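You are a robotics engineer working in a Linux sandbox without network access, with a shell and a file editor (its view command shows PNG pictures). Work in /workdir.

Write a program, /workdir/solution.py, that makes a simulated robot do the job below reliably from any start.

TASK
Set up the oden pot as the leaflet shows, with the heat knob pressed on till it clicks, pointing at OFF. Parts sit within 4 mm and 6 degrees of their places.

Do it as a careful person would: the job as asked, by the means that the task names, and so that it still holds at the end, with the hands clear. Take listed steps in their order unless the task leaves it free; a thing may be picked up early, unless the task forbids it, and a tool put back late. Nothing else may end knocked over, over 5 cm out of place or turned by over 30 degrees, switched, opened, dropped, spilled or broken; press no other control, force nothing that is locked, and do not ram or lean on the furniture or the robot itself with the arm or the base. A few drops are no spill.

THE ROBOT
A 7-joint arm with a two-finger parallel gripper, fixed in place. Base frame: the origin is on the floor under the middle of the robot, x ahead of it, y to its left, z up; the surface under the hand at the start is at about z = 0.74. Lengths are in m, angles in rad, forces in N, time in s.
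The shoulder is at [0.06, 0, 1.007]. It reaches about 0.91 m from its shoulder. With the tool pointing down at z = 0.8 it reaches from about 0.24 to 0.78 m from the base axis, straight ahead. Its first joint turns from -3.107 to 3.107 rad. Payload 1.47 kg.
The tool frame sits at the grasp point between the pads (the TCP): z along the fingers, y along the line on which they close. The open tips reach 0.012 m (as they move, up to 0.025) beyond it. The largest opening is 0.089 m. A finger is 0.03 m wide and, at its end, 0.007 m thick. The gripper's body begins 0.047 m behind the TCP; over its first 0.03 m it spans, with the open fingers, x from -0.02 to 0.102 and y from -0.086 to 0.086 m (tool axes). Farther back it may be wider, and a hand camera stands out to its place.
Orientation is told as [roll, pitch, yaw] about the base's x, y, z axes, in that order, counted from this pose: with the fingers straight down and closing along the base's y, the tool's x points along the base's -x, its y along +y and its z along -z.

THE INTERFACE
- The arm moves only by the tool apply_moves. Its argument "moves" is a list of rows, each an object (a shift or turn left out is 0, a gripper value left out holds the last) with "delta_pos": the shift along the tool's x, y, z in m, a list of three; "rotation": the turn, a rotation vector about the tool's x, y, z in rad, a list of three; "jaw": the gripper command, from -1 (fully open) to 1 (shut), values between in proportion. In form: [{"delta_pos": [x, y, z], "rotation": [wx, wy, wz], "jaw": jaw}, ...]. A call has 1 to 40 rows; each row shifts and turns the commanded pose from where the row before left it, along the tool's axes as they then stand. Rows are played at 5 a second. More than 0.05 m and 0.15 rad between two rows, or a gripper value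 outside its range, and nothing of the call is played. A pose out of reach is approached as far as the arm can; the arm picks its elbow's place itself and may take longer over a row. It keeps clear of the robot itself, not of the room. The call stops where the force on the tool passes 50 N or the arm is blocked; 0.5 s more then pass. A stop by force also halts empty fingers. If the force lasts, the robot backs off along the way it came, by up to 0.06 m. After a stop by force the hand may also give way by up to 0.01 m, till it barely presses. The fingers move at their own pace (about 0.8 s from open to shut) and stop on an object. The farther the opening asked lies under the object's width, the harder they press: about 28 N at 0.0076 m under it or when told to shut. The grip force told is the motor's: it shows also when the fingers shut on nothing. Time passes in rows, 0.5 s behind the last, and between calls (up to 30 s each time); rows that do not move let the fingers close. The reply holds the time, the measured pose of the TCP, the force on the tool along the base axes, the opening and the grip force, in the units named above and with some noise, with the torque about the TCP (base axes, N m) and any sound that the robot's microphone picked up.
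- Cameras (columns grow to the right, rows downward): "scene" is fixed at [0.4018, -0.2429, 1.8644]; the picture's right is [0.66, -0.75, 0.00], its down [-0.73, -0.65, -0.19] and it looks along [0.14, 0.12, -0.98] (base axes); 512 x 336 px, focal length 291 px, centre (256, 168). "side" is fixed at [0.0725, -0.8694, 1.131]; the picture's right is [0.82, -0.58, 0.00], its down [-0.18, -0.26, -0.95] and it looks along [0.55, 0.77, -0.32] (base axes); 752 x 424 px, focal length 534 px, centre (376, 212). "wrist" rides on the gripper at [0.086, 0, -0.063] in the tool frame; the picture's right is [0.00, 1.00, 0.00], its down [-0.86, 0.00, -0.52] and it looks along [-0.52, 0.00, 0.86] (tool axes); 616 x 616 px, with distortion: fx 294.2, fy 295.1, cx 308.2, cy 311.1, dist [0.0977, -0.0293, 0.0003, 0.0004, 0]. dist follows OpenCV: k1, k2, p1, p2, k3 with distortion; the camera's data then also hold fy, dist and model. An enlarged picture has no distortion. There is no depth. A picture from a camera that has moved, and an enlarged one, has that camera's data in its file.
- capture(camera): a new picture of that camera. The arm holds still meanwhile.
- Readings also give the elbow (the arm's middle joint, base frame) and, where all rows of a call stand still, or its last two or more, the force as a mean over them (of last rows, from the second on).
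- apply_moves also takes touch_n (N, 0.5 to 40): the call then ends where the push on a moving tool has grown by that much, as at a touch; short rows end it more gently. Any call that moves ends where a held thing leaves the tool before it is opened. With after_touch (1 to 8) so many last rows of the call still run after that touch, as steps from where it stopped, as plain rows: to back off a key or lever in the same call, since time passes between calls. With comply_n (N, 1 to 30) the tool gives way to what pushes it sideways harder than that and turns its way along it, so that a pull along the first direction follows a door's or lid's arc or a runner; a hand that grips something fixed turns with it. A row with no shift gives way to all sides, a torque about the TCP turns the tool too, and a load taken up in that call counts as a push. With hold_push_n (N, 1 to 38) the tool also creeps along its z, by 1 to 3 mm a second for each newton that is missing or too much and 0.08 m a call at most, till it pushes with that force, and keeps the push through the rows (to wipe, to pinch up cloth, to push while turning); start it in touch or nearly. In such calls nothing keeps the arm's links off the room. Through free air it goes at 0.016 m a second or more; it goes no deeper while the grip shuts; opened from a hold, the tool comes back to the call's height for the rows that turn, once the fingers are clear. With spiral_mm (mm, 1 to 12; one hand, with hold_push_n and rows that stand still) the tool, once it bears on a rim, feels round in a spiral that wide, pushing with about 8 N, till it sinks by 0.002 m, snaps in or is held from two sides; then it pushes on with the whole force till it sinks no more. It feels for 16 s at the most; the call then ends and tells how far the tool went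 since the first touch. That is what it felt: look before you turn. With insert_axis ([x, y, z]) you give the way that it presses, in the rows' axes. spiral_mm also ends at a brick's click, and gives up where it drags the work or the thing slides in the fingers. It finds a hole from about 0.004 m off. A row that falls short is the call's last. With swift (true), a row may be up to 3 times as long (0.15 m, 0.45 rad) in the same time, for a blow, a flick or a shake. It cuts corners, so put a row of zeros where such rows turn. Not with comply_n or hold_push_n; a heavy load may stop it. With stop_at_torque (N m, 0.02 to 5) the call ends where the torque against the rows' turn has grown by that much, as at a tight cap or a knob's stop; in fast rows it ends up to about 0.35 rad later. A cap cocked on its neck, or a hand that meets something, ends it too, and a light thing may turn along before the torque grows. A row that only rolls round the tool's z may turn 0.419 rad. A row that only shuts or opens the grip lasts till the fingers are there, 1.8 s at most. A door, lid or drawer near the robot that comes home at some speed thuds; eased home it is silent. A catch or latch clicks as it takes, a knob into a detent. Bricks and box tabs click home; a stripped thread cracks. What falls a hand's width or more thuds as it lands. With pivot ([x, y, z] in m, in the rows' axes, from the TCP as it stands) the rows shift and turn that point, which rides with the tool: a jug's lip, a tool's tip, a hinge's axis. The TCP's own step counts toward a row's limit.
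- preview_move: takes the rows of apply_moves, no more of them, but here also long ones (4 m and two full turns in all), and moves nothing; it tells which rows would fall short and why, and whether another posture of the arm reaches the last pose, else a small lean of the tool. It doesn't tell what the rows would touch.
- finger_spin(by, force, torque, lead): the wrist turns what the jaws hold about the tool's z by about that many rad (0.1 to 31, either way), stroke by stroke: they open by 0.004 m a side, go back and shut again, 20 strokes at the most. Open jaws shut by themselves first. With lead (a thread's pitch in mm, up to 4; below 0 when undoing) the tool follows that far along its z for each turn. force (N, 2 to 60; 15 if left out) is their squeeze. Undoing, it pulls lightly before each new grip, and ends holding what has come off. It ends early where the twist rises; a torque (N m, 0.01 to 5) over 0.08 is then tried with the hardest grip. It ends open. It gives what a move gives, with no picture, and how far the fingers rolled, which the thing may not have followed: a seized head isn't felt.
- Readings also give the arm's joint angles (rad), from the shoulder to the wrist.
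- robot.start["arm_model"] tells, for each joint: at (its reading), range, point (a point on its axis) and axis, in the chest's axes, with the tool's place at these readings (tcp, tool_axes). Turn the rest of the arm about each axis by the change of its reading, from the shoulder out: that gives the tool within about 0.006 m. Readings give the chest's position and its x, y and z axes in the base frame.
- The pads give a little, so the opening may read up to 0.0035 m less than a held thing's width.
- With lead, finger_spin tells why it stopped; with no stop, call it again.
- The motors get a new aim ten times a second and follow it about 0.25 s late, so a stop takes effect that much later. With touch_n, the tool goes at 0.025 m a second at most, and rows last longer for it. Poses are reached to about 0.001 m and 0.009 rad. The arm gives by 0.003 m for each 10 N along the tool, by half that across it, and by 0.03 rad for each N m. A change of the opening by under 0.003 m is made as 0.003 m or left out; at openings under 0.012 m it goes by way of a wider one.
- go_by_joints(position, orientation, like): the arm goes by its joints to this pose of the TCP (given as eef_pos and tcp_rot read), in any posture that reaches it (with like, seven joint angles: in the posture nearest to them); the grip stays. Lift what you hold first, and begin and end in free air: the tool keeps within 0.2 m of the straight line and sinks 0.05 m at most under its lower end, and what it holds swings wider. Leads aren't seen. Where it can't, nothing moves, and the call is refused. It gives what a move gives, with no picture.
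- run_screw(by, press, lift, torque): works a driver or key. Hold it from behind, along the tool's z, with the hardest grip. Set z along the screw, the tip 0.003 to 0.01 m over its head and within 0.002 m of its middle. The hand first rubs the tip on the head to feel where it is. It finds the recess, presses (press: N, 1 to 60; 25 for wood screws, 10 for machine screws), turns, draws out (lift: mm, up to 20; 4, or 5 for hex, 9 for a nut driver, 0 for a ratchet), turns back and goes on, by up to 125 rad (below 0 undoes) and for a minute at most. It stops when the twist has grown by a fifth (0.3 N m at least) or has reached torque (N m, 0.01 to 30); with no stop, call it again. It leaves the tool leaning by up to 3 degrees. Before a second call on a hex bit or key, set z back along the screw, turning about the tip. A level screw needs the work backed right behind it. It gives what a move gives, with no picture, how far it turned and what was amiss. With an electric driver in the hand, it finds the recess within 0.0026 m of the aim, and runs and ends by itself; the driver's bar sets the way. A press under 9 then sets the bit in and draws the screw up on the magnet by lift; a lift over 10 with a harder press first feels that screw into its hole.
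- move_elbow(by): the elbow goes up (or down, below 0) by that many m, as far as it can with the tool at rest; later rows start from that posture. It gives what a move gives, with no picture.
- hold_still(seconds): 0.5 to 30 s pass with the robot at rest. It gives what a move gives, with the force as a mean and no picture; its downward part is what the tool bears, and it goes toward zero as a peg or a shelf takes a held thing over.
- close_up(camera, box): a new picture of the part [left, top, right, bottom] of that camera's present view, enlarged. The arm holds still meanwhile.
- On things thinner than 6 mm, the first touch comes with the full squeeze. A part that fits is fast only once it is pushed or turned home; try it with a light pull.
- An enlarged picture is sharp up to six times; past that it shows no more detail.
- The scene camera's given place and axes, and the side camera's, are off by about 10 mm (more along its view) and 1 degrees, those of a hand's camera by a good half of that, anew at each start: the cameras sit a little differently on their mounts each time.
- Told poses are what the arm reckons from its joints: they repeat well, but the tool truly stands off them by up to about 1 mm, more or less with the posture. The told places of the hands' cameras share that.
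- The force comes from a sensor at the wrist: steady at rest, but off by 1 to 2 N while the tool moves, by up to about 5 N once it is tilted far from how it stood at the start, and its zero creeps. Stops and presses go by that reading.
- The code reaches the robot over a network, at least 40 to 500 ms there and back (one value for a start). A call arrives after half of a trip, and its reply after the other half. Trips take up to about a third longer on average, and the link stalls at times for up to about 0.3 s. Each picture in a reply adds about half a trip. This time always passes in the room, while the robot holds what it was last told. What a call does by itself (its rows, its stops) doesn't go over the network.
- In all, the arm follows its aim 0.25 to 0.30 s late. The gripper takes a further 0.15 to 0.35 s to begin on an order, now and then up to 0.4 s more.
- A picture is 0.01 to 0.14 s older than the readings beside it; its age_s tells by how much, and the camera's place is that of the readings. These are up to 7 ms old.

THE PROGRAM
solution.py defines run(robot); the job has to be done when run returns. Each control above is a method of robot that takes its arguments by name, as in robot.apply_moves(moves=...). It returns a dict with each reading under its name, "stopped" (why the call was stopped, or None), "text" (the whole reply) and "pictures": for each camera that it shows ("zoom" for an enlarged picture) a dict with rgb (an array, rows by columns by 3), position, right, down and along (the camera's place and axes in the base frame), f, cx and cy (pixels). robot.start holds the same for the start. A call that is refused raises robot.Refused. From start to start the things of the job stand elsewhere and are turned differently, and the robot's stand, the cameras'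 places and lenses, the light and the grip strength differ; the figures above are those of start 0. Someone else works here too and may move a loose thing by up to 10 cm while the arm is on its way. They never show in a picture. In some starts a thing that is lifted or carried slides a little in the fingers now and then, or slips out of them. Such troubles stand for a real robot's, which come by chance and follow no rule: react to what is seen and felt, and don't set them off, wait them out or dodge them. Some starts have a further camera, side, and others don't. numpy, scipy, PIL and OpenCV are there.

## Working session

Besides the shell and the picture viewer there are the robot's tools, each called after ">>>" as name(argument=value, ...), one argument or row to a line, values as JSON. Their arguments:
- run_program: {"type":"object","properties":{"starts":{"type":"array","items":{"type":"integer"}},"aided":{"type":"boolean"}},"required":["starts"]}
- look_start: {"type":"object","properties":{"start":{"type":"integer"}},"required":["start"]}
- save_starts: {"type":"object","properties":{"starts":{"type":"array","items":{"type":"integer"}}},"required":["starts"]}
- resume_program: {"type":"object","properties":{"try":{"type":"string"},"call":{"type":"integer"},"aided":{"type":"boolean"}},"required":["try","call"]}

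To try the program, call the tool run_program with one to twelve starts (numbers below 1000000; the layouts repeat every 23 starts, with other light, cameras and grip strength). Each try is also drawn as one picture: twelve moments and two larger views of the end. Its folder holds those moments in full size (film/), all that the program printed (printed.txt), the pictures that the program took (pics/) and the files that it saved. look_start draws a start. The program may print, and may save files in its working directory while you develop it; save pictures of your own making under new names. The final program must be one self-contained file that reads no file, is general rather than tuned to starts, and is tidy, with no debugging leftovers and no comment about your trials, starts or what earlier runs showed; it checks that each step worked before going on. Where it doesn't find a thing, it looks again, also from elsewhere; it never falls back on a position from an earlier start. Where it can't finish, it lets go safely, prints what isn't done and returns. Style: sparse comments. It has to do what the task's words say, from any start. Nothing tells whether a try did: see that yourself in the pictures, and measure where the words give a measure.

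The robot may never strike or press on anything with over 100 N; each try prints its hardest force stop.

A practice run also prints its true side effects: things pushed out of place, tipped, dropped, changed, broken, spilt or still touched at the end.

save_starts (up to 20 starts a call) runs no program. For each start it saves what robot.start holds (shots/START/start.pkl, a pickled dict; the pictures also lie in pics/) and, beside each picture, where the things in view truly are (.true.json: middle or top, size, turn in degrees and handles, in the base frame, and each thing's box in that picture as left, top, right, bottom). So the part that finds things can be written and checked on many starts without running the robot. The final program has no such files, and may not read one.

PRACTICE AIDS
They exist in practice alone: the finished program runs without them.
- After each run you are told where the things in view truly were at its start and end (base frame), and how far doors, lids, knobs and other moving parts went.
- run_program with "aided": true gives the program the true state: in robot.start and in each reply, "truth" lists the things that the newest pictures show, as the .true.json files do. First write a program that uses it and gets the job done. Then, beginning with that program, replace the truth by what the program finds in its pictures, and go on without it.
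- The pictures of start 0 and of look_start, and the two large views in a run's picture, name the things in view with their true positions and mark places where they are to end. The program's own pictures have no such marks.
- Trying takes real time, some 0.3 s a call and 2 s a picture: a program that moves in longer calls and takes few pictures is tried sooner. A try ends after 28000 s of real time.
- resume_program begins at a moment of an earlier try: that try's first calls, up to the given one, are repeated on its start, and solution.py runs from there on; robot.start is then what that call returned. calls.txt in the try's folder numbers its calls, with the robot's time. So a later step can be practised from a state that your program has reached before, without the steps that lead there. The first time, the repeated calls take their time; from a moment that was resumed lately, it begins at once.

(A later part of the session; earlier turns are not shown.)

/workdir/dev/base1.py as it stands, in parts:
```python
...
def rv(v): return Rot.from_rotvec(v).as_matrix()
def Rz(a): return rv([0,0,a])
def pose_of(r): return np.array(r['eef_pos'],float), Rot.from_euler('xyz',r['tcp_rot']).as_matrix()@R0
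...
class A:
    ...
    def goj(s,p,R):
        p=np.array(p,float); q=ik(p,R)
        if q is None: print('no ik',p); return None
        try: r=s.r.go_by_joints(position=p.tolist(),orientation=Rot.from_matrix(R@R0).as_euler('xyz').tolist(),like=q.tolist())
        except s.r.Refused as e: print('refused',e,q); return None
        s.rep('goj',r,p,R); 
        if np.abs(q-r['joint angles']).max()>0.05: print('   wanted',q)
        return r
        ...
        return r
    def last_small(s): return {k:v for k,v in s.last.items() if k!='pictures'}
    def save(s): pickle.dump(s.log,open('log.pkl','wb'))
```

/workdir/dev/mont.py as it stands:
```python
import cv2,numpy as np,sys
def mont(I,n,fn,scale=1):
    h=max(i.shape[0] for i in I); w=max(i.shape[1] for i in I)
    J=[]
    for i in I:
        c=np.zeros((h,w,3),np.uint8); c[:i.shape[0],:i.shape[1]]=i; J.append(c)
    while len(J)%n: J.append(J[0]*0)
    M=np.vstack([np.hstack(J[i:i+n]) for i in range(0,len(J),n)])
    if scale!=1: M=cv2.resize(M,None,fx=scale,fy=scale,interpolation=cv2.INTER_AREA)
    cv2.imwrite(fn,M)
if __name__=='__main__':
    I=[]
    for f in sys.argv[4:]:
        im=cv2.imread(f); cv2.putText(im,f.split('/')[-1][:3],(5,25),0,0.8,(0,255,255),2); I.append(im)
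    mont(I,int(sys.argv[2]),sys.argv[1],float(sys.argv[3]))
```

>>> run_program(
  starts=[14],
  aided=true,
)

```text
start 14: the program ran to its end; ended at 198 s after 133 calls; force stops 0; side effects: none; picture: runs/006_start14/film.png
truly, at the start (base frame, m): oden heater middle [0.467, 0.07, 0.781], turned -178.0 degrees; inner pan middle [0.413, 0.362, 0.775], turned 112.0 degrees; long divider middle [0.655, 0.315, 0.778], turned -98.0 degrees; short divider middle [0.584, 0.326, 0.778], turned -98.0 degrees; short divider middle [0.619, 0.32, 0.778], turned -98.0 degrees; tofu basket middle [0.448, -0.344, 0.768], turned 117.0 degrees; pierced lid middle [0.444, -0.17, 0.758], turned 69.0 degrees; plain lid middle [0.731, -0.194, 0.758], turned -90.0 degrees; sake warmer middle [0.75, 0.218, 0.802], turned -98.0 degrees; mustard pot middle [0.69, -0.37, 0.767], turned 140.0 degrees; heat knob middle [0.561, -0.326, 0.75], turned 57.0 degrees; divider stand middle [0.617, 0.321, 0.752], turned -98.0 degrees
truly, at the end (base frame, m): oden heater middle [0.467, 0.07, 0.781], turned -178.0 degrees; inner pan middle [0.413, 0.362, 0.775], turned 112.0 degrees; long divider middle [0.655, 0.315, 0.778], turned -98.0 degrees; short divider middle [0.584, 0.326, 0.778], turned -98.0 degrees; short divider middle [0.619, 0.32, 0.778], turned -98.0 degrees; tofu basket middle [0.448, -0.344, 0.768], turned 117.0 degrees; pierced lid middle [0.444, -0.17, 0.758], turned 69.0 degrees; plain lid middle [0.731, -0.194, 0.758], turned -90.0 degrees; sake warmer middle [0.75, 0.218, 0.802], turned -98.0 degrees; mustard pot middle [0.69, -0.37, 0.767], turned 140.0 degrees; heat knob middle [0.561, -0.326, 0.75], turned 57.0 degrees; divider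 stand middle [0.617, 0.321, 0.752], turned -98.0 degrees
2, 0.1] 0.0888 94.0
goj [-0.2 -0.3 -0.1] [ 0.001  0.    -0.003] None [-0.403, -0.609, -0.016, 2.887, -0.019, 0.466, -2.581] [0.3, 0.4, 0.3] 0.0888 101.4
goj [ 0.5  0.3 -0.2] [ 0.001 -0.004 -0.001] None [-0.297, 0.492, 0.002, 1.688, 0.009, 0.658, -1.59] [0.1, 0.1, 0.2] 0.0888 105.6
goj [ 0.4 -0.1  0.3] [ 0.003  0.001 -0.   ] None [-0.232, 0.496, -0.04, 1.679, 0.026, 0.668, 1.569] [-0.3, 0.3, -0.4] 0.0888 112.0
goj [0.4 0.2 0.4] [-0.     0.001 -0.004] None [-0.312, 0.342, 0.035, 1.897, -0.026, 0.503, -2.576] [0.2, 0.4, -0.1] 0.0888 119.4
goj [-0.1 -0.3  0.3] [ 0.001 -0.003 -0.003] None [-0.77, 0.281, -0.009, 1.993, 0.009, 0.867, -1.625] [0.2, 0.2, -0.1] 0.0888 123.3
goj [-0.4 -0.2 -0.4] [-0.004  0.001  0.002] None [-0.661, 0.281, -0.012, 1.993, 0.002, 0.866, 1.618] [0.1, 0.3, -0.3] 0.0888 129.6
goj [-0.2 -0.1  0.3] [ 0.    -0.     0.002] None [-0.796, -0.045, 0.052, 2.499, 0.03, 0.286, -2.646] [0.1, -0.2, -0.2] 0.0888 137.1
   wanted [-0.7423 -0.0447  0.      2.4997  0.0233  0.2867 -2.638 ]
goj [ 0.7 -0.2 -0.2] [ 0.003 -0.001  0.005] None [-0.579, 0.702, 0.009, 1.45, 0.016, 0.691, -1.627] [0.0, 0.3, 0.0] 0.0888 141.0
goj [-0.1 -0.2 -0.4] [ 0.001 -0.003 -0.001] None [-0.452, 0.7, -0.052, 1.459, 0.037, 0.682, 1.59] [0.2, 0.4, -0.2] 0.0888 147.3
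   wanted [-0.4907  0.6987  0.      1.4577 -0.0188  0.6855  1.6231]
goj [-0.1 -0.5 -0.4] [ 0.    -0.     0.002] None [-0.55, 0.585, 0.005, 1.609, 0.005, 0.546, -2.62] [0.2, 0.3, -0.1] 0.0888 154.8
goj [-0.1 -0.1  0.1] [-0.002  0.001 -0.006] None [-0.63, 0.565, 0.003, 1.644, -0.003, 0.934, -1.613] [0.0, 0.3, 0.1] 0.0888 158.7
goj [-0.1 -0.5 -0.3] [ 0.001 -0.003  0.002] None [-0.534, 0.565, 0.007, 1.646, -0.003, 0.929, 1.621] [-0.1, 0.2, -0.1] 0.0888 165.1
goj [-0.1  0.6 -0.3] [0.003 0.001 0.001] None [-0.62, 0.258, 0.026, 2.197, 0.012, 0.288, -2.63] [-0.1, 0.2, 0.2] 0.0888 172.6
goj [ 0.5 -1.8 -0. ] [ 0.    -0.002  0.001] None [0.288, 0.496, 0.016, 1.497, -0.009, 0.846, -1.571] [0.0, 0.2, -0.1] 0.0888 177.4
goj [ 0.5 -0.2 -0.1] [-0.001 -0.002  0.003] None [0.326, 0.497, -0.023, 1.496, 0.012, 0.848, 1.562] [0.1, 0.4, 0.1] 0.0888 184.4
goj [ 0.1 -0.2 -0.3] [-0.003  0.002  0.   ] None [0.26, 0.311, 0.061, 1.763, -0.035, 0.67, -2.571] [-0.1, 0.1, 0.1] 0.0888 191.8
   wanted [ 0.3135  0.3089  0.      1.7658 -0.0047  0.6669 -2.5894]
goj [ 0.6 -0.2  0. ] [ 0.     0.003 -0.   ] None [0.126, 0.04, -0.127, 1.756, 0.005, 1.349, -0.005] [0.5, 0.0, 0.1] 0.0888 197.5
   wanted [-0.      0.0351  0.      1.7615  0.      1.345   0.    ]
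```

```bash
cd /workdir; cat > dev/m.py <<'E'
import sys,pickle,cv2,numpy as np
sys.path.insert(0,'/workdir/dev')
from base1 import *
from mont import mont
class V:
    def __init__(s,pic,cal):
        s.rgb=pic['rgb']; U,_,W=np.linalg.svd(np.array([pic['right'],pic['down'],pic['along']]).T); s.C0=U@W
        s.o0=np.array(pic['position']); s.f=np.array([pic['f'],pic.get('fy',pic['f'])]); s.c=np.array([pic['cx'],pic['cy']])-.5
        s.k=pic.get('dist'); s.cal=cal
        s.img=cv2.GaussianBlur(np.sqrt(s.rgb.astype(np.float32)+8),(0,0),.8)
    def cam(s,cal=None):
        cal=s.cal if cal is None else cal
        return s.o0+s.C0@cal[:3], s.C0@rv(cal[3:6])
    def proj(s,X,cal=None):
        cal=s.cal if cal is None else cal
        o,C=s.cam(cal); Y=(X-o)@C; u=Y[...,:2]/Y[...,2:]
        if s.k is not None:
            r2=(u**2).sum(-1,keepdims=True); k=s.k; x,y=u[...,:1],u[...,1:]
            u=u*(1+k[0]*r2+k[1]*r2**2)+np.concatenate([2*k[2]*x*y+k[3]*(r2+2*x*x),k[2]*(r2+2*y*y)+2*k[3]*x*y],-1)
            return u*s.f*(1+cal[6])+s.c+cal[7:9]
        return u*s.f*(1+cal[6])+s.c
    def ray(s,uv):
        o,C=s.cam(); u=(np.array(uv,float)-s.c)/s.f/(1+s.cal[6]); assert s.k is None
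        d=C@np.r_[u,1]; return o,d/np.linalg.norm(d)
    def plane(s,p,ex,ey,hx,hy,res):
        xs=np.arange(-hx,hx,res)+res/2; ys=np.arange(hy,-hy,-res)-res/2
        X=p+xs[None,:,None]*ex+ys[:,None,None]*ey
        uv=s.proj(X).astype(np.float32)
        return cv2.remap(s.rgb,uv[...,0],uv[...,1],cv2.INTER_LINEAR)[:,:,::-1].copy()
def load(run,cal):
    L=pickle.load(open(f'/workdir/runs/{run}/log.pkl','rb'))
    return [(t,r,V(list(p['pictures'].values())[0],cal),p.get('truth')) for t,r,p in L]
def grid(im,hx,hy,res,step=.01):
    h,w=im.shape[:2]
    for x in np.arange(-int(hx/step),int(hx/step)+1)*step:
        u=int((x+hx)/res); cv2.line(im,(u,0),(u,6 if round(x/step)%5 else 14),(0,255,255),1)
        if round(x/step)%2==0: cv2.putText(im,'%d'%round(x*1000),(u-10,26),0,.33,(0,255,255),1)
    for y in np.arange(-int(hy/step),int(hy/step)+1)*step:
        v=int((hy-y)/res); cv2.line(im,(0,v),(6 if round(y/step)%5 else 14,v),(0,255,255),1)
        if round(y/step)%2==0: cv2.putText(im,'%d'%round(y*1000),(16,v+4),0,.33,(0,255,255),1)
    return im
E
python3 - <<'E'
import sys; sys.path.insert(0,'dev')
from m import *
cal=np.zeros(9); L=load('006_start14',cal)
print([(i,l[0]) for i,l in enumerate(L) if i%2])
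for l in L[:16:2]:
    p,R=pose_of(l[1]); print(R.T@(l[2].o0-p), Rot.from_matrix(R.T@l[2].C0).as_rotvec(), l[1]['joint angles'])
R=Rz(np.radians(-178)); ims=[]
for i,z in ((3,.81),(5,.81),(3,.765),(5,.765)):
    ims.append(grid(L[i][2].plane(np.array([.467,.07,z]),R[:,0],R[:,1],.18,.115,.0005),.18,.115,.0005))
mont(ims,2,'pics/a.png')
E
```

```text
[(1, 'heaterz'), (3, 'heaterz'), (5, 'heaterz'), (7, 'heaterz'), (9, 'heaterz'), (11, 'heaterz'), (13, 'heaterz'), (15, 'heaterz'), (17, 'panz'), (19, 'panz'), (21, 'panz'), (23, 'rackz'), (25, 'rackz'), (27, 'rackz'), (29, 'rackz'), (31, 'pierced lidz'), (33, 'pierced lidz'), (35, 'pierced lidz'), (37, 'plain lidz'), (39, 'plain lidz'), (41, 'plain lidz'), (43, 'tofu basketz'), (45, 'tofu basketz'), (47, 'tofu basketz'), (49, 'mustard potz'), (51, 'mustard potz'), (53, 'mustard potz'), (55, 'heat knobz'), (57, 'heat knobz'), (59, 'heat knobz'), (61, 'sake warmerz'), (63, 'sake warmerz'), (65, 'sake warmerz')]
[ 0.0866 -0.0001 -0.0637] [-0.4237 -0.4287  1.5292] [0.187, -0.131, -0.023, 2.033, -0.005, 1.241, 0.166]
[ 0.0865  0.0005 -0.0638] [-0.4241 -0.424   1.529 ] [0.229, -0.201, 0.002, 2.107, 0.0, 1.236, -1.337]
[ 0.086  -0.0006 -0.0636] [-0.4285 -0.4266  1.5285] [0.045, -0.229, 0.058, 2.133, 0.012, 1.241, 1.669]
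[ 0.086   0.0004 -0.0639] [-0.4258 -0.4243  1.5302] [0.26, -0.291, -0.049, 2.192, -0.012, 1.239, -2.482]
[ 0.0864 -0.0002 -0.0639] [-0.4253 -0.4271  1.5281] [0.119, 0.415, -0.002, 1.424, 0.042, 1.649, 0.112]
[ 0.0862  0.0005 -0.0637] [-0.423  -0.4246  1.5289] [0.501, 0.065, 0.077, 1.943, -0.346, 1.375, -0.883]
[ 0.0868  0.     -0.0634] [-0.4247 -0.4277  1.5289] [0.393, -0.581, 0.014, 2.77, 0.005, 0.953, 0.4]
[ 0.0861  0.0005 -0.0635] [-0.4243 -0.4225  1.53  ] [0.269, -0.449, -0.002, 2.677, 0.002, 0.913, -1.733]
```

View /workdir/pics/a.png

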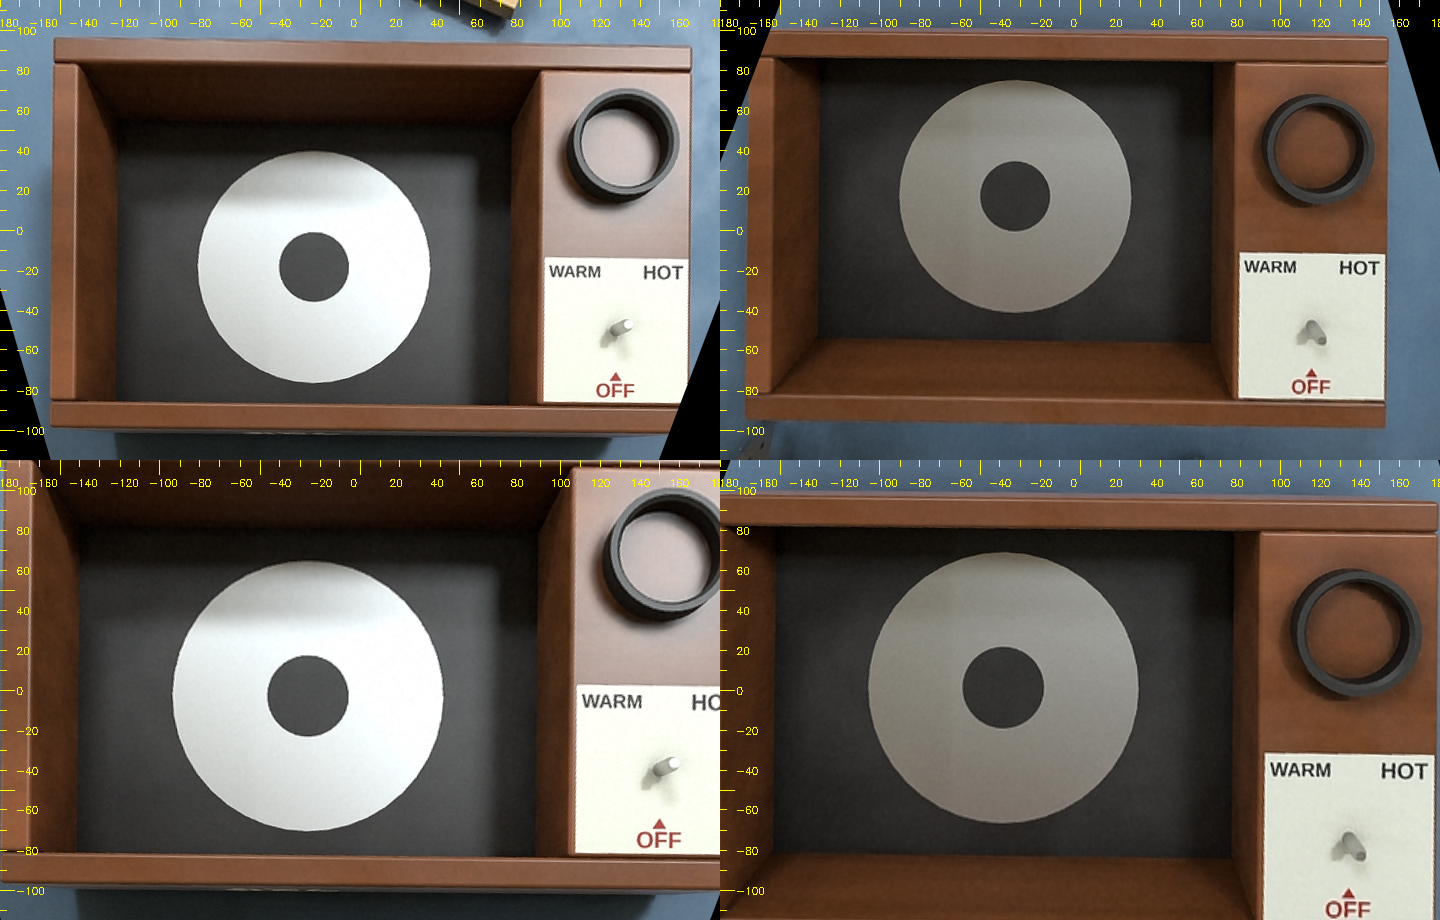

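```bash
cd /workdir; cat >> dev/m.py <<'E'
from scipy.optimize import least_squares
def seg(a,b,n=12,m=.06):
    a=np.array(a,float);b=np.array(b,float);t=np.linspace(m,1-m,n)[:,None]
    return a+(b-a)*t,np.tile((b-a)/np.linalg.norm(b-a),(n,1))
def circ(c,r,n=40):
    t=np.arange(n)*2*np.pi/n+.03
    return np.array(c)+r*np.c_[np.cos(t),np.sin(t),0*t],np.c_[-np.sin(t),np.cos(t),0*t]
def rect(x0,x1,y0,y1,z,n=12):
    c=[(x0,y0,z),(x1,y0,z),(x1,y1,z),(x0,y1,z)]
    return [seg(c[i],c[(i+1)%4],n) for i in range(4)]
def find(v,X,T,rng,pol=None):
    u=v.proj(X); t=v.proj(X+1e-4*T)-u; t/=np.linalg.norm(t,axis=1,keepdims=True); n=np.c_[t[:,1],-t[:,0]]
    s=np.arange(-rng-1,rng+1.01,.5); G=(u[:,None,None]+s[None,:,None,None]*n[:,None,None]+np.arange(-2,3)[None,None,:,None]*t[:,None,None]).astype(np.float32)
    N=len(X); P=cv2.remap(v.img,G[...,0].reshape(N,-1),G[...,1].reshape(N,-1),cv2.INTER_LINEAR).reshape(N,len(s),5,3).mean(2)
    g=np.linalg.norm(P[:,2:]-P[:,:-2],axis=2); s=s[1:-1]
    pk=(g[:,1:-1]>=g[:,2:])&(g[:,1:-1]>g[:,:-2]); sc=pk*g[:,1:-1]*np.exp(-.5*(s[1:-1]/rng*1.3)**2)
    i=sc.argmax(1)+1; k=np.arange(N); a,b,c=g[k,i-1],g[k,i],g[k,i+1]; d=s[i]+.5*.5*(a-c)/(a-2*b+c-1e-9)
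    h,w=v.rgb.shape[:2]
    ok=(sc.max(1)>.3)&(u[:,0]>rng)&(u[:,1]>rng)&(u[:,0]<w-rng)&(u[:,1]<h-rng)
    return u+d[:,None]*n,n,ok
def fit(views,model,P,free,cal,calfree=(),rngs=(14,8,5,3,2,2),pv=None,show=True):
    P=dict(P); extra=np.zeros((len(views),6))
    def pts(P,o=None):
        R=Rz(P['yaw'])@rv([P.get('rx',0),P.get('ry',0),0]); p=np.array([P['x'],P['y'],P['z']])
        E=model(P,R.T@(o-p)); X=np.vstack([e[0] for e in E]);T=np.vstack([e[1] for e in E]); ids=np.concatenate([[i]*len(e[0]) for i,e in enumerate(E)])
        vis=np.concatenate([np.broadcast_to(e[2] if len(e)>2 else True,len(e[0])) for e in E])
        return X@R.T+p,T@R.T,ids,vis
    for rng in rngs:
        M=[]
        for v in views:
            X,T,ids,vis=pts(P,v.cam()[0]); m,n,ok=find(v,X,T,rng); M.append((m,n,ok&vis))
        def res(x,split=False):
            Q=dict(P); Q.update({k:x[i] for i,k in enumerate(free)}); c=cal.copy(); c[list(calfree)]=x[len(free):]
            out=[((v.proj(pts(Q,v.cam()[0])[0],c)-m)*n).sum(1)[ok] for v,(m,n,ok) in zip(views,M)]
            return out if split else np.concatenate(out)
        x0=np.r_[[P[k] for k in free],cal[list(calfree)]]
        r=least_squares(res,x0,loss='cauchy',f_scale=max(.4,rng/5),x_scale=1e-3,max_nfev=12)
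        P.update({k:r.x[i] for i,k in enumerate(free)}); cal[list(calfree)]=r.x[len(free):]
    if show:
        print({k:round(float(P[k])*(1000 if k not in('yaw','rx','ry') else 180/np.pi),2) for k in free}); print('cal',cal*1000,'med',np.round([np.median(np.abs(e)) for e in res(r.x,True)],2))
    ims=[]
    for v in views:
        im=v.rgb[:,:,::-1].copy(); X,T,ids,vis=pts(P,v.cam()[0])
        for u in v.proj(X)[vis]: cv2.circle(im,(int(u[0]*16),int(u[1]*16)),16,(0,255,0),-1,cv2.LINE_AA,4)
        ims.append(im)
    return P,ims
E
cat > dev/m_heater.py <<'E'
from m import *
def heater(P,o):
    E=rect(P['px0'],P['px1'],P['py0'],P['py1'],P['zd'])+[circ((P['dx'],0,P['zf']),P['r1']),circ((P['dx'],0,P['zf']),P['r2'],20)]
    E+=rect(-P['hx'],P['hx'],-P['hy'],P['hy'],P['zt'],16)
    return E
P0=dict(px0=.083,px1=.155,py0=-.0835,py1=-.0115,zd=.07,dx=-.031,zf=.025,r1=.0675,r2=.02,hx=.156,hy=.095,zt=.069)
if __name__=='__main__':
  for run,pose,ids in (('006_start14',(.467,.07,-178),range(1,16,2)),('005_start21',(.512,-.111,-87),range(1,22,2))):
    cal=np.zeros(9); L=load(run,cal); P=dict(P0,x=pose[0],y=pose[1],yaw=np.radians(pose[2]),z=.74)
    vs=[L[i][2] for i in ids]
    P,_=fit(vs[:6],heater,P,['x','y','yaw'],cal,range(6),rngs=(25,18,12,8))
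    P,_=fit(vs,heater,P,['x','y','yaw','px0','px1','py0','py1','zd','dx','zf','r1','r2','zt','hx','hy'],cal,range(6),rngs=(8,5,3,2))
    P,ims=fit(vs,heater,P,['x','y','yaw','px0','px1','py0','py1','zd','dx','zf','r1','r2','zt','hx','hy'],cal,range(7),rngs=(3,2,2))
    fit([L[i-1][2] for i in ids],heater,P,[],cal,[7,8],rngs=(3,2))
    pickle.dump((cal,P),open(f'/workdir/dev/cal_{run}.pkl','wb'))
  mont(ims[:6],3,'/workdir/pics/a.png',.8)
E
cd dev; time python3 m_heater.py
```

```text
{'x': 467.17, 'y': 70.76, 'yaw': -178.41}
cal [ 8.1095 -1.4129  6.9773 -3.6663 -7.6719  2.7743  0.      0.      0.    ] med [1.11 1.15 1.12 1.45 1.31 1.42]
{'x': 467.61, 'y': 71.07, 'yaw': -179.17, 'px0': 84.25, 'px1': 154.29, 'py0': -80.32, 'py1': -9.98, 'zd': 71.17, 'dx': -30.76, 'zf': 24.99, 'r1': 66.0, 'r2': 19.84, 'zt': 70.91, 'hx': 154.65, 'hy': 94.19}
cal [  9.2708  -0.7365   8.4302  -2.6118 -11.7975   5.9831   0.       0.       0.    ] med [0.12 0.21 0.31 0.14 0.32 0.44 0.11 0.12]
{'x': 467.59, 'y': 71.07, 'yaw': -179.25, 'px0': 84.19, 'px1': 154.31, 'py0': -80.26, 'py1': -9.97, 'zd': 70.78, 'dx': -30.77, 'zf': 24.81, 'r1': 65.93, 'r2': 19.82, 'zt': 70.31, 'hx': 154.82, 'hy': 94.26}
cal [  9.3232  -0.7609   7.7429  -2.1663 -12.1701   7.2149   4.1584   0.       0.    ] med [0.13 0.26 0.27 0.12 0.36 0.39 0.15 0.12]
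{}
cal [  9.3232  -0.7609   7.7429  -2.1663 -12.1701   7.2149   4.1584  91.6308  84.5579] med [0.14 0.18 0.25 0.09 0.28 0.35 0.53 0.81]Traceback (most recent call last):
  File "/workdir/dev/m_heater.py", line 14, in <module>
    fit([L[i-1][2] for i in ids],heater,P,[],cal,[7,8],rngs=(3,2))
    ~~~^^^^^^^^^^^^^^^^^^^^^^^^^^^^^^^^^^^^^^^^^^^^^^^^^^^^^^^^^^^
  File "/workdir/dev/m.py", line 85, in fit
    for u in v.proj(X)[vis]: cv2.circle(im,(int(u[0]*16),int(u[1]*16)),16,(0,255,0),-1,cv2.LINE_AA,4)
                             ~~~~~~~~~~^^^^^^^^^^^^^^^^^^^^^^^^^^^^^^^^^^^^^^^^^^^^^^^^^^^^^^^^^^^^^^
cv2.error: OpenCV(4.12.0) :-1: error: (-5:Bad argument) in function 'circle'
> Overload resolution failed:
>  - Can't parse 'center'. Sequence item with index 1 has a wrong type
>  - Can't parse 'center'. Sequence item with index 1 has a wrong type


real	0m5.223s
user	0m8.602s
sys	0m0.403s
```

```bash
cd /workdir/dev; sed -i 's/for u in v.proj(X)\[vis\]: cv2/for u in v.proj(X)[vis].clip(-9,2000): cv2/' m.py; cat >> m_heater.py <<'E'
  print('per view')
  for run,ids in (('006_start14',range(1,16,2)),('005_start21',range(1,22,2))):
    cal,P=pickle.load(open(f'/workdir/dev/cal_{run}.pkl','rb')); L=load(run,cal)
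    for i in ids:
        Q,_=fit([L[i][2]],heater,P,['x','y','z','yaw'],cal,rngs=(3,2),show=False)
        p,R=pose_of(L[i][1]); off=L[i][2].o0-p-R@np.array([.0862,0,-.0637])
        print(i,np.round([1000*(Q[k]-P[k]) for k in ('x','y','z','yaw')],2),np.round(off*1000,2))
E
python3 m_heater.py
```

```text
{'x': 467.17, 'y': 70.76, 'yaw': -178.41}
cal [ 8.1095 -1.4129  6.9773 -3.6663 -7.6719  2.7743  0.      0.      0.    ] med [1.11 1.15 1.12 1.45 1.31 1.42]
{'x': 467.61, 'y': 71.07, 'yaw': -179.17, 'px0': 84.25, 'px1': 154.29, 'py0': -80.32, 'py1': -9.98, 'zd': 71.17, 'dx': -30.76, 'zf': 24.99, 'r1': 66.0, 'r2': 19.84, 'zt': 70.91, 'hx': 154.65, 'hy': 94.19}
cal [  9.2708  -0.7365   8.4302  -2.6118 -11.7975   5.9831   0.       0.       0.    ] med [0.12 0.21 0.31 0.14 0.32 0.44 0.11 0.12]
{'x': 467.59, 'y': 71.07, 'yaw': -179.25, 'px0': 84.19, 'px1': 154.31, 'py0': -80.26, 'py1': -9.97, 'zd': 70.78, 'dx': -30.77, 'zf': 24.81, 'r1': 65.93, 'r2': 19.82, 'zt': 70.31, 'hx': 154.82, 'hy': 94.26}
cal [  9.3232  -0.7609   7.7429  -2.1663 -12.1701   7.2149   4.1584   0.       0.    ] med [0.13 0.26 0.27 0.12 0.36 0.39 0.15 0.12]
{}
cal [  9.3232  -0.7609   7.7429  -2.1663 -12.1701   7.2149   4.1584  91.6308  84.5579] med [0.14 0.18 0.25 0.09 0.28 0.35 0.53 0.81]
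{'x': 512.38, 'y': -111.0, 'yaw': -86.91}
cal [-2.3505 -2.3274 -3.4634  1.6581 -7.7082 10.8285  0.      0.      0.    ] med [0.93 1.02 1.25 1.09 0.89 1.2 ]
{'x': 511.94, 'y': -110.82, 'yaw': -87.78, 'px0': 84.15, 'px1': 154.7, 'py0': -80.84, 'py1': -10.02, 'zd': 70.95, 'dx': -30.93, 'zf': 24.81, 'r1': 66.18, 'r2': 19.82, 'zt': 70.32, 'hx': 155.66, 'hy': 94.61}
cal [ -0.3554  -1.7623  -2.6747   2.664  -14.8896  15.7772   0.       0.       0.    ] med [0.21 0.18 0.16 0.14 0.17 0.21 0.1  0.08 0.35 0.1  0.45]
{'x': 511.93, 'y': -110.83, 'yaw': -87.78, 'px0': 84.11, 'px1': 154.66, 'py0': -80.81, 'py1': -10.01, 'zd': 70.85, 'dx': -30.92, 'zf': 24.78, 'r1': 66.15, 'r2': 19.81, 'zt': 70.2, 'hx': 155.64, 'hy': 94.58}
cal [ -0.3863  -1.8367  -2.8601   2.6032 -14.7836  15.7848   1.3052   0.       0.    ] med [0.22 0.17 0.13 0.13 0.16 0.21 0.08 0.1  0.4  0.08 0.31]
{}
cal [ -0.3863  -1.8367  -2.8601   2.6032 -14.7836  15.7848   1.3052  43.72    57.874 ] med [0.22 0.14 0.11 0.18 0.24 0.24 0.49 0.26 0.59 0.95 1.  ]
per view
1 [ 0.18 -0.14  0.41  0.31] [ 0.37  0.11 -0.13]
3 [-0.12 -0.05 -0.35 -0.1 ] [0.52 0.3  0.1 ]
5 [0.24 0.03 0.35 0.84] [ 0.62  0.17 -0.07]
7 [-0.1   0.03  0.11  0.29] [0.36 0.24 0.2 ]
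9 [ 0.09 -0.29  0.47  0.35] [0.21 0.16 0.12]
11 [ 0.08  0.16 -0.24 -4.09] [0.47 0.02 0.01]
13 [ 0.05 -0.03  0.22  0.26] [ 0.63 -0.03 -0.27]
15 [ 0.01  0.   -0.03  0.07] [ 0.52  0.07 -0.19]
1 [ 0.01  0.12 -0.45  1.17] [-0.83 -0.84 -0.03]
3 [-0.11  0.11  0.19  0.56] [-0.45 -0.1  -0.1 ]
5 [-0.05 -0.02  0.24  0.64] [-0.32 -0.11 -0.14]
7 [0.03 0.03 0.09 0.77] [-0.68 -0.15  0.07]
9 [-0.13 -0.12 -0.19 -2.23] [-1.04 -0.14  0.73]
11 [ 0.03 -0.13 -0.11 -0.24] [ 0.2  -1.08  0.11]
13 [ -642.14   199.91 -1005.12     2.26] [-0.39  0.06  0.46]
15 [0.04 0.02 0.01 0.  ] [-0.39 -0.14  0.05]
17 [ -0.59 -19.63  16.12  -4.34] [-0.55  0.1  -0.22]
19 [ -846.88  -382.11 -1379.94     6.88] [-0.89 -0.91  0.16]
21 [ 0.29 -1.01  1.7  -1.89] [-0.27  0.1   0.1 ]
```

```bash
cd /workdir/dev; python3 - <<'E'
from m import *
cal,P=pickle.load(open('cal_006_start14.pkl','rb')); L=load('006_start14',cal)
im=lambda i:L[i][2].rgb[:,:,::-1].copy()
mont([im(i) for i in (23,25,29,43,45,47,49,53,35,59,63,65)],4,'../pics/a.png',.75)
E
```

```text
(no output)
```

View /workdir/pics/a.png

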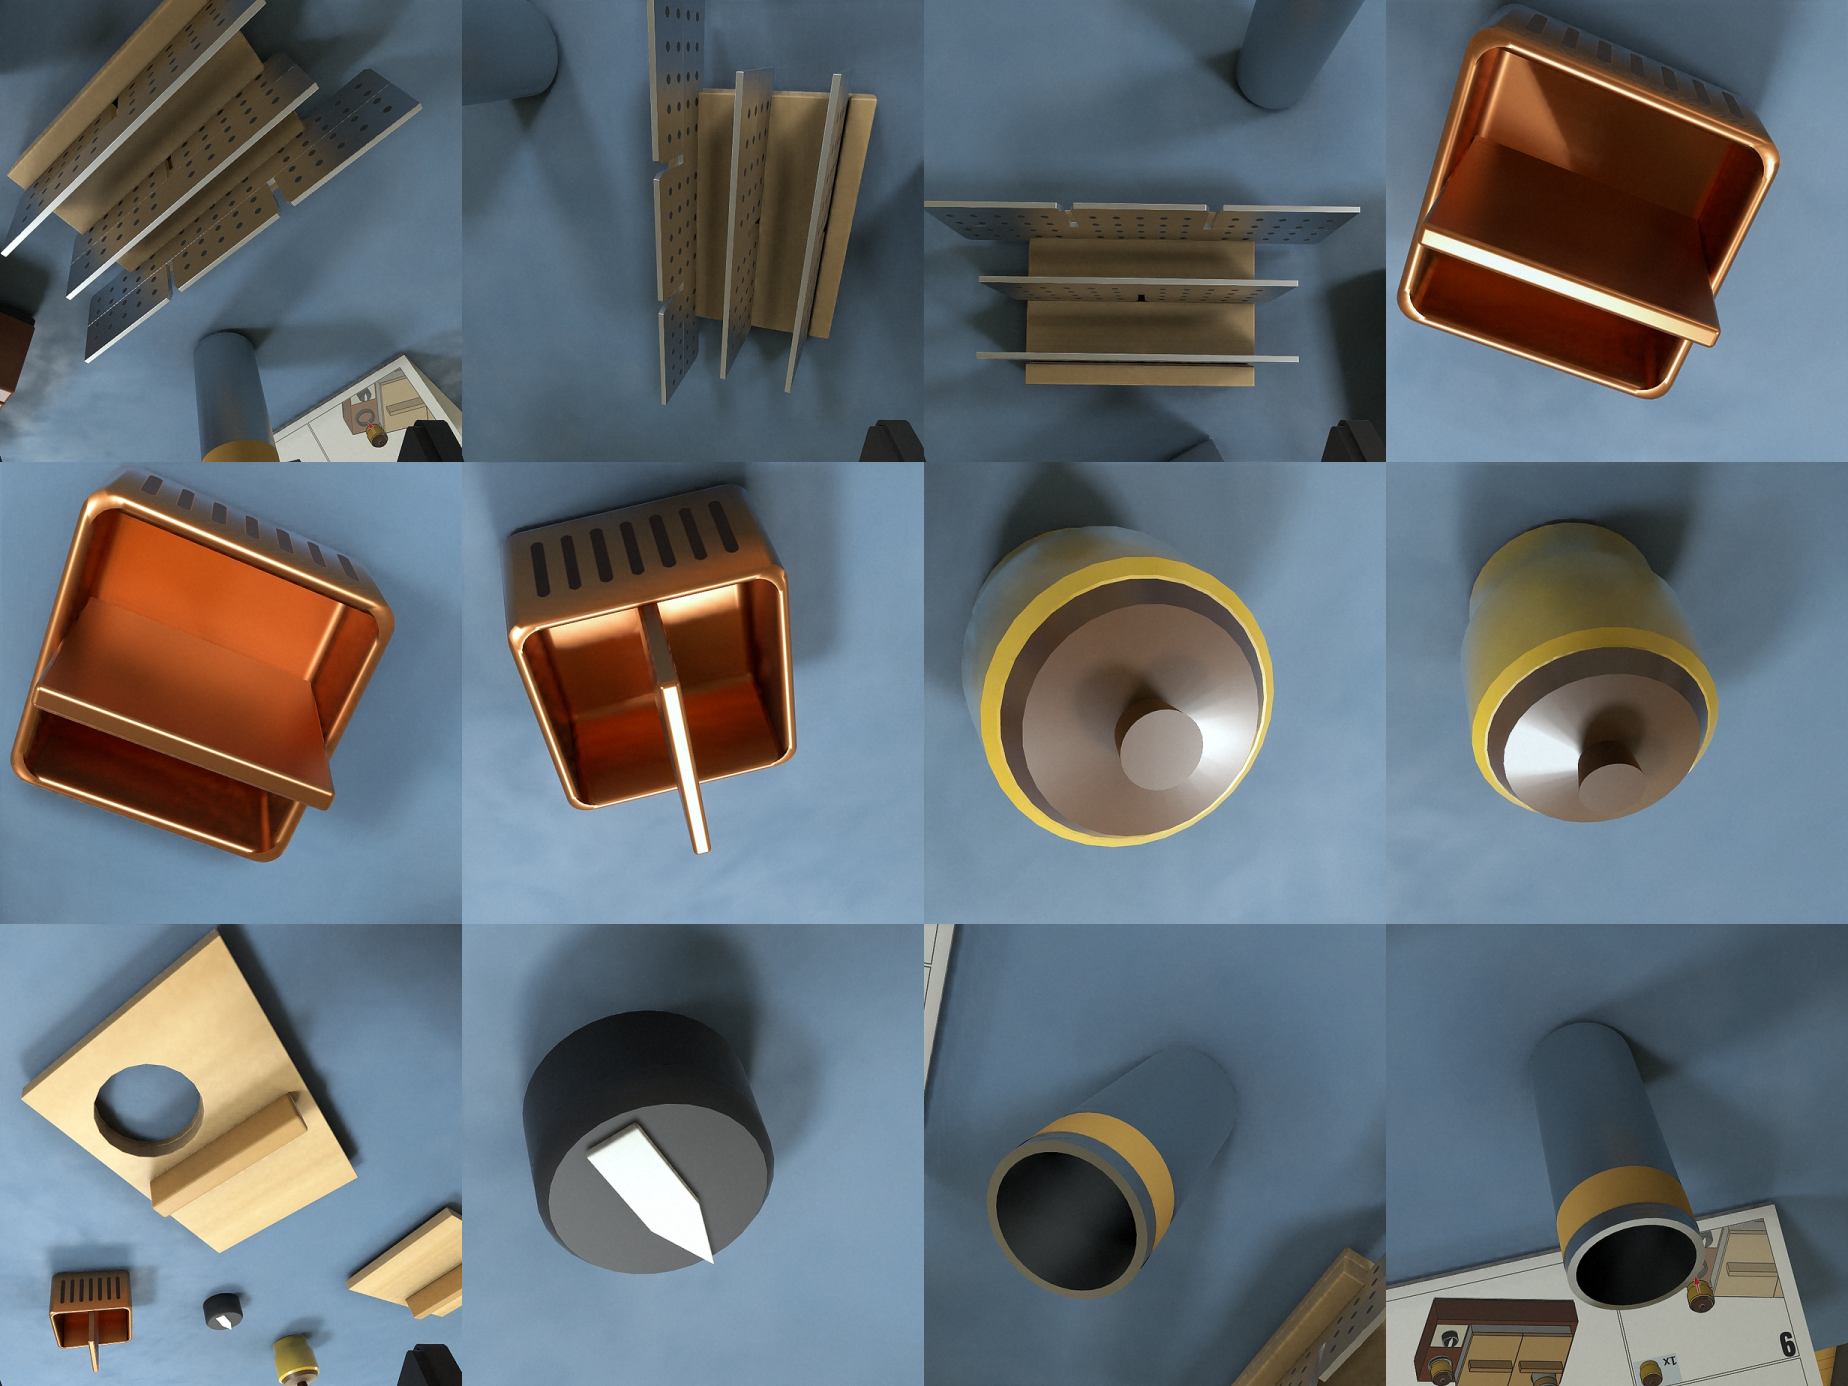

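```bash
cd /workdir/dev; cat > m_parts.py <<'E'
from m import *
cal,PH=pickle.load(open('cal_006_start14.pkl','rb')); L=load('006_start14',cal)
def near(c,r,o,n=40,lim=0):
    X,T=circ(c,r,n); N=(X-c)/r; d=o-X; return X,T,(N*d).sum(1)>lim*np.linalg.norm(d[:,:2],axis=1)
def sil(r0,z0,r1,z1,o):
    a=np.arctan2(o[1],o[0]); b=np.arccos(min(1,r0/np.hypot(*o[:2])))
    return [seg((r0*np.cos(t),r0*np.sin(t),z0),(r1*np.cos(t),r1*np.sin(t),z1),6) for t in (a-b,a+b)]
def pan(P,o): return rect(-P['hx'],P['hx'],-P['hy'],P['hy'],P['h'],20)+rect(-P['hx']+P['t'],P['hx']-P['t'],-P['hy']+P['t'],P['hy']-P['t'],P['h'],20)
def lid(P,o):
    E=rect(-P['hx'],P['hx'],-P['hy'],P['hy'],P['t'],14)
    for e,n,s in zip(rect(-P['hx'],P['hx'],-P['hy'],P['hy'],P['b'],14),((0,-1),(1,0),(0,1),(-1,0)),range(4)): E.append((*e,((o-e[0])[:,:2]@n)>.03))
    E+=rect(-P['bx'],P['bx'],P['bc']-P['by'],P['bc']+P['by'],P['h'],8)
    if 'r' in P: E.append(circ((P['cx'],P['cy'],P['t']),P['r']))
    return E
def knob(P,o):
    E=[circ((0,0,P['h']),P['r']),near((0,0,0),P['r0'],o,lim=.3)]
    c=[(P['w'],P['b']),(P['w'],P['s']),(0,P['tip']),(-P['w'],P['s']),(-P['w'],P['b'])]
    return E+[seg((*c[i],P['ha']),(*c[(i+1)%5],P['ha']),6,.15) for i in range(5)]
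def warmer(P,o): return [circ((0,0,P['h']),P['ro']),circ((0,0,P['h']),P['ri']),near((0,0,P['b0']),P['rb'],o,lim=.3),near((0,0,P['b1']),P['rb'],o,lim=.3),near((0,0,0),P['r0'],o,lim=.3)]+sil(P['rs'],.02,P['rs'],.09,o)
def mustard(P,o): return [circ((0,0,P['h']),P['rk'],20),circ((0,0,P['z1']),P['r1']),near((0,0,P['z2']),P['r2'],o),near((0,0,P['z3']),P['r3'],o),near((0,0,0),P['r0'],o,lim=.6)]
def basket(P,o):
    a=P['a']; E=[seg(p,q,10,.12) for p,q in (((-a,-a,P['z1']),(a,-a,P['z1'])),((a,-a,P['z1']),(a,a,P['z1'])),((a,a,P['z1']),(-a,a,P['z1'])),((-a,a,P['z1']),(-a,-a,P['z1'])))]
    return E+rect(-P['px'],P['px'],-P['py'],P['py'],P['h'],8)
def div(P,o): return rect(-P['hx'],P['hx'],-P['t'],P['t'],0,20)
out=[]
def go(ids,model,pose,P,fixed=(),r0=(16,10,6),pf=('x','y','yaw'),r1=(10,7,5,3,2,2)):
    P=dict(P,x=pose[0],y=pose[1],yaw=np.radians(pose[2]),z=pose[3] if len(pose)>3 else .74); vs=[L[i][2] for i in ids]
    P,_=fit(vs,model,P,list(pf),cal,rngs=r0,show=False)
    print(model.__name__,pose); P,ims=fit(vs,model,P,[k for k in P if k not in fixed and (k!='z' or 'z' in pf)],cal,rngs=r1); out.append(ims[-1]); return P
if __name__=='__main__':
    go((17,19,21),pan,(.413,.362,112),dict(hx=.11,hy=.08,h=.07,t=.002),r0=(8,4),r1=(2,2,2))
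    go((31,33,35),lid,(.444,-.17,69),dict(hx=.055,hy=.083,t=.012,b=.003,bx=.045,by=.006,bc=0,h=.036,r=.028,cx=-.016,cy=.04))
    go((37,39,41),lid,(.731,-.194,-90),dict(hx=.055,hy=.083,t=.012,b=.003,bx=.045,by=.006,bc=0,h=.036))
    go((55,57,59),knob,(.561,-.326,57),dict(h=.018,r=.0155,r0=.017,w=.004,b=.0135,s=-.004,tip=-.015,ha=.02),r0=(25,16,10))
    go((61,63,65),warmer,(.75,.218,0),dict(h=.125,ro=.024,ri=.021,b0=.098,b1=.116,rb=.0245,r0=.023,rs=.024),fixed=['yaw'],pf='xy')
    go((49,51,53),mustard,(.69,-.37,0),dict(h=.055,rk=.005,z1=.045,r1=.018,z2=.041,r2=.02,z3=.038,r3=.023,r0=.019),fixed=['yaw'],pf='xy',r1=(14,10,7,5,3,2))
    go((43,45,47),basket,(.448,-.344,117),dict(a=.028,z1=.034,px=.025,py=.002,h=.057))
    for p,hx in (((.655,.315,-98,.806),.106),((.584,.326,-98,.806),.076),((.619,.32,-98,.806),.076)):
        go((23,25,27,29),div,p,dict(hx=hx,t=.0015),pf=('x','y','z','yaw'),r0=(8,6,4),r1=(3,2,2))
    mont(out[:8],4,'../pics/a.png',.75)
E
python3 m_parts.py
```

```text
pan (0.413, 0.362, 112)
{'hx': 110.32, 'hy': 80.1, 'h': 69.52, 't': 2.57, 'x': 414.02, 'y': 363.09, 'yaw': 110.94}
cal [  9.3232  -0.7609   7.7429  -2.1663 -12.1701   7.2149   4.1584  91.6308  84.5579] med [0.33 0.22 0.31]
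lid (0.444, -0.17, 69)
{'hx': 55.17, 'hy': 83.3, 't': 13.25, 'b': 4.52, 'bx': 46.06, 'by': 5.74, 'bc': -0.9, 'h': 34.31, 'r': 27.05, 'cx': -16.22, 'cy': 39.19, 'x': 445.54, 'y': -170.03, 'yaw': 68.2}
cal [  9.3232  -0.7609   7.7429  -2.1663 -12.1701   7.2149   4.1584  91.6308  84.5579] med [0.14 0.43 0.21]
lid (0.731, -0.194, -90)
{'hx': 55.14, 'hy': 83.32, 't': 13.4, 'b': 4.83, 'bx': 45.67, 'by': 5.54, 'bc': 0.22, 'h': 35.04, 'x': 732.77, 'y': -193.55, 'yaw': -90.8}
cal [  9.3232  -0.7609   7.7429  -2.1663 -12.1701   7.2149   4.1584  91.6308  84.5579] med [0.17 0.7  0.2 ]
knob (0.561, -0.326, 57)
{'h': 18.56, 'r': 15.65, 'r0': 17.28, 'w': 4.29, 'b': 13.25, 's': -2.49, 'tip': -15.36, 'ha': 19.3, 'x': 562.54, 'y': -325.94, 'yaw': 56.22}
cal [  9.3232  -0.7609   7.7429  -2.1663 -12.1701   7.2149   4.1584  91.6308  84.5579] med [0.15 0.15 0.89]
warmer (0.75, 0.218, 0)
{'h': 124.4, 'ro': 24.7, 'ri': 21.59, 'b0': 99.31, 'b1': 117.53, 'rb': 25.1, 'r0': 24.52, 'rs': 24.7, 'x': 752.21, 'y': 218.58}
cal [  9.3232  -0.7609   7.7429  -2.1663 -12.1701   7.2149   4.1584  91.6308  84.5579] med [0.1  0.88 0.58]
mustard (0.69, -0.37, 0)
{'h': 54.55, 'rk': 6.09, 'z1': 45.3, 'r1': 18.18, 'z2': 40.93, 'r2': 20.61, 'z3': 38.86, 'r3': 23.14, 'r0': 19.79, 'x': 691.73, 'y': -370.16}
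cal [  9.3232  -0.7609   7.7429  -2.1663 -12.1701   7.2149   4.1584  91.6308  84.5579] med [0.21 0.81 1.12]
basket (0.448, -0.344, 117)
{'a': 27.55, 'z1': 32.95, 'px': 25.26, 'py': 1.5, 'h': 56.02, 'x': 448.43, 'y': -343.59, 'yaw': 116.32}
cal [  9.3232  -0.7609   7.7429  -2.1663 -12.1701   7.2149   4.1584  91.6308  84.5579] med [0.39 0.16 0.25]
div (0.655, 0.315, -98, 0.806)
{'hx': 106.41, 't': 1.06, 'x': 656.79, 'y': 315.38, 'yaw': -98.4, 'z': 805.05}
cal [  9.3232  -0.7609   7.7429  -2.1663 -12.1701   7.2149   4.1584  91.6308  84.5579] med [0.34 0.95 0.15 0.09]
div (0.584, 0.326, -98, 0.806)
{'hx': 407.16, 't': 1.31, 'x': 629.67, 'y': 654.7, 'yaw': -97.76, 'z': 804.89}
cal [  9.3232  -0.7609   7.7429  -2.1663 -12.1701   7.2149   4.1584  91.6308  84.5579] med [0.33 0.08 0.13 0.83]
div (0.619, 0.32, -98, 0.806)
{'hx': 76.37, 't': 1.46, 'x': 620.66, 'y': 321.11, 'yaw': -97.66, 'z': 804.86}
cal [  9.3232  -0.7609   7.7429  -2.1663 -12.1701   7.2149   4.1584  91.6308  84.5579] med [0.29 0.47 0.23 0.3 ]
```

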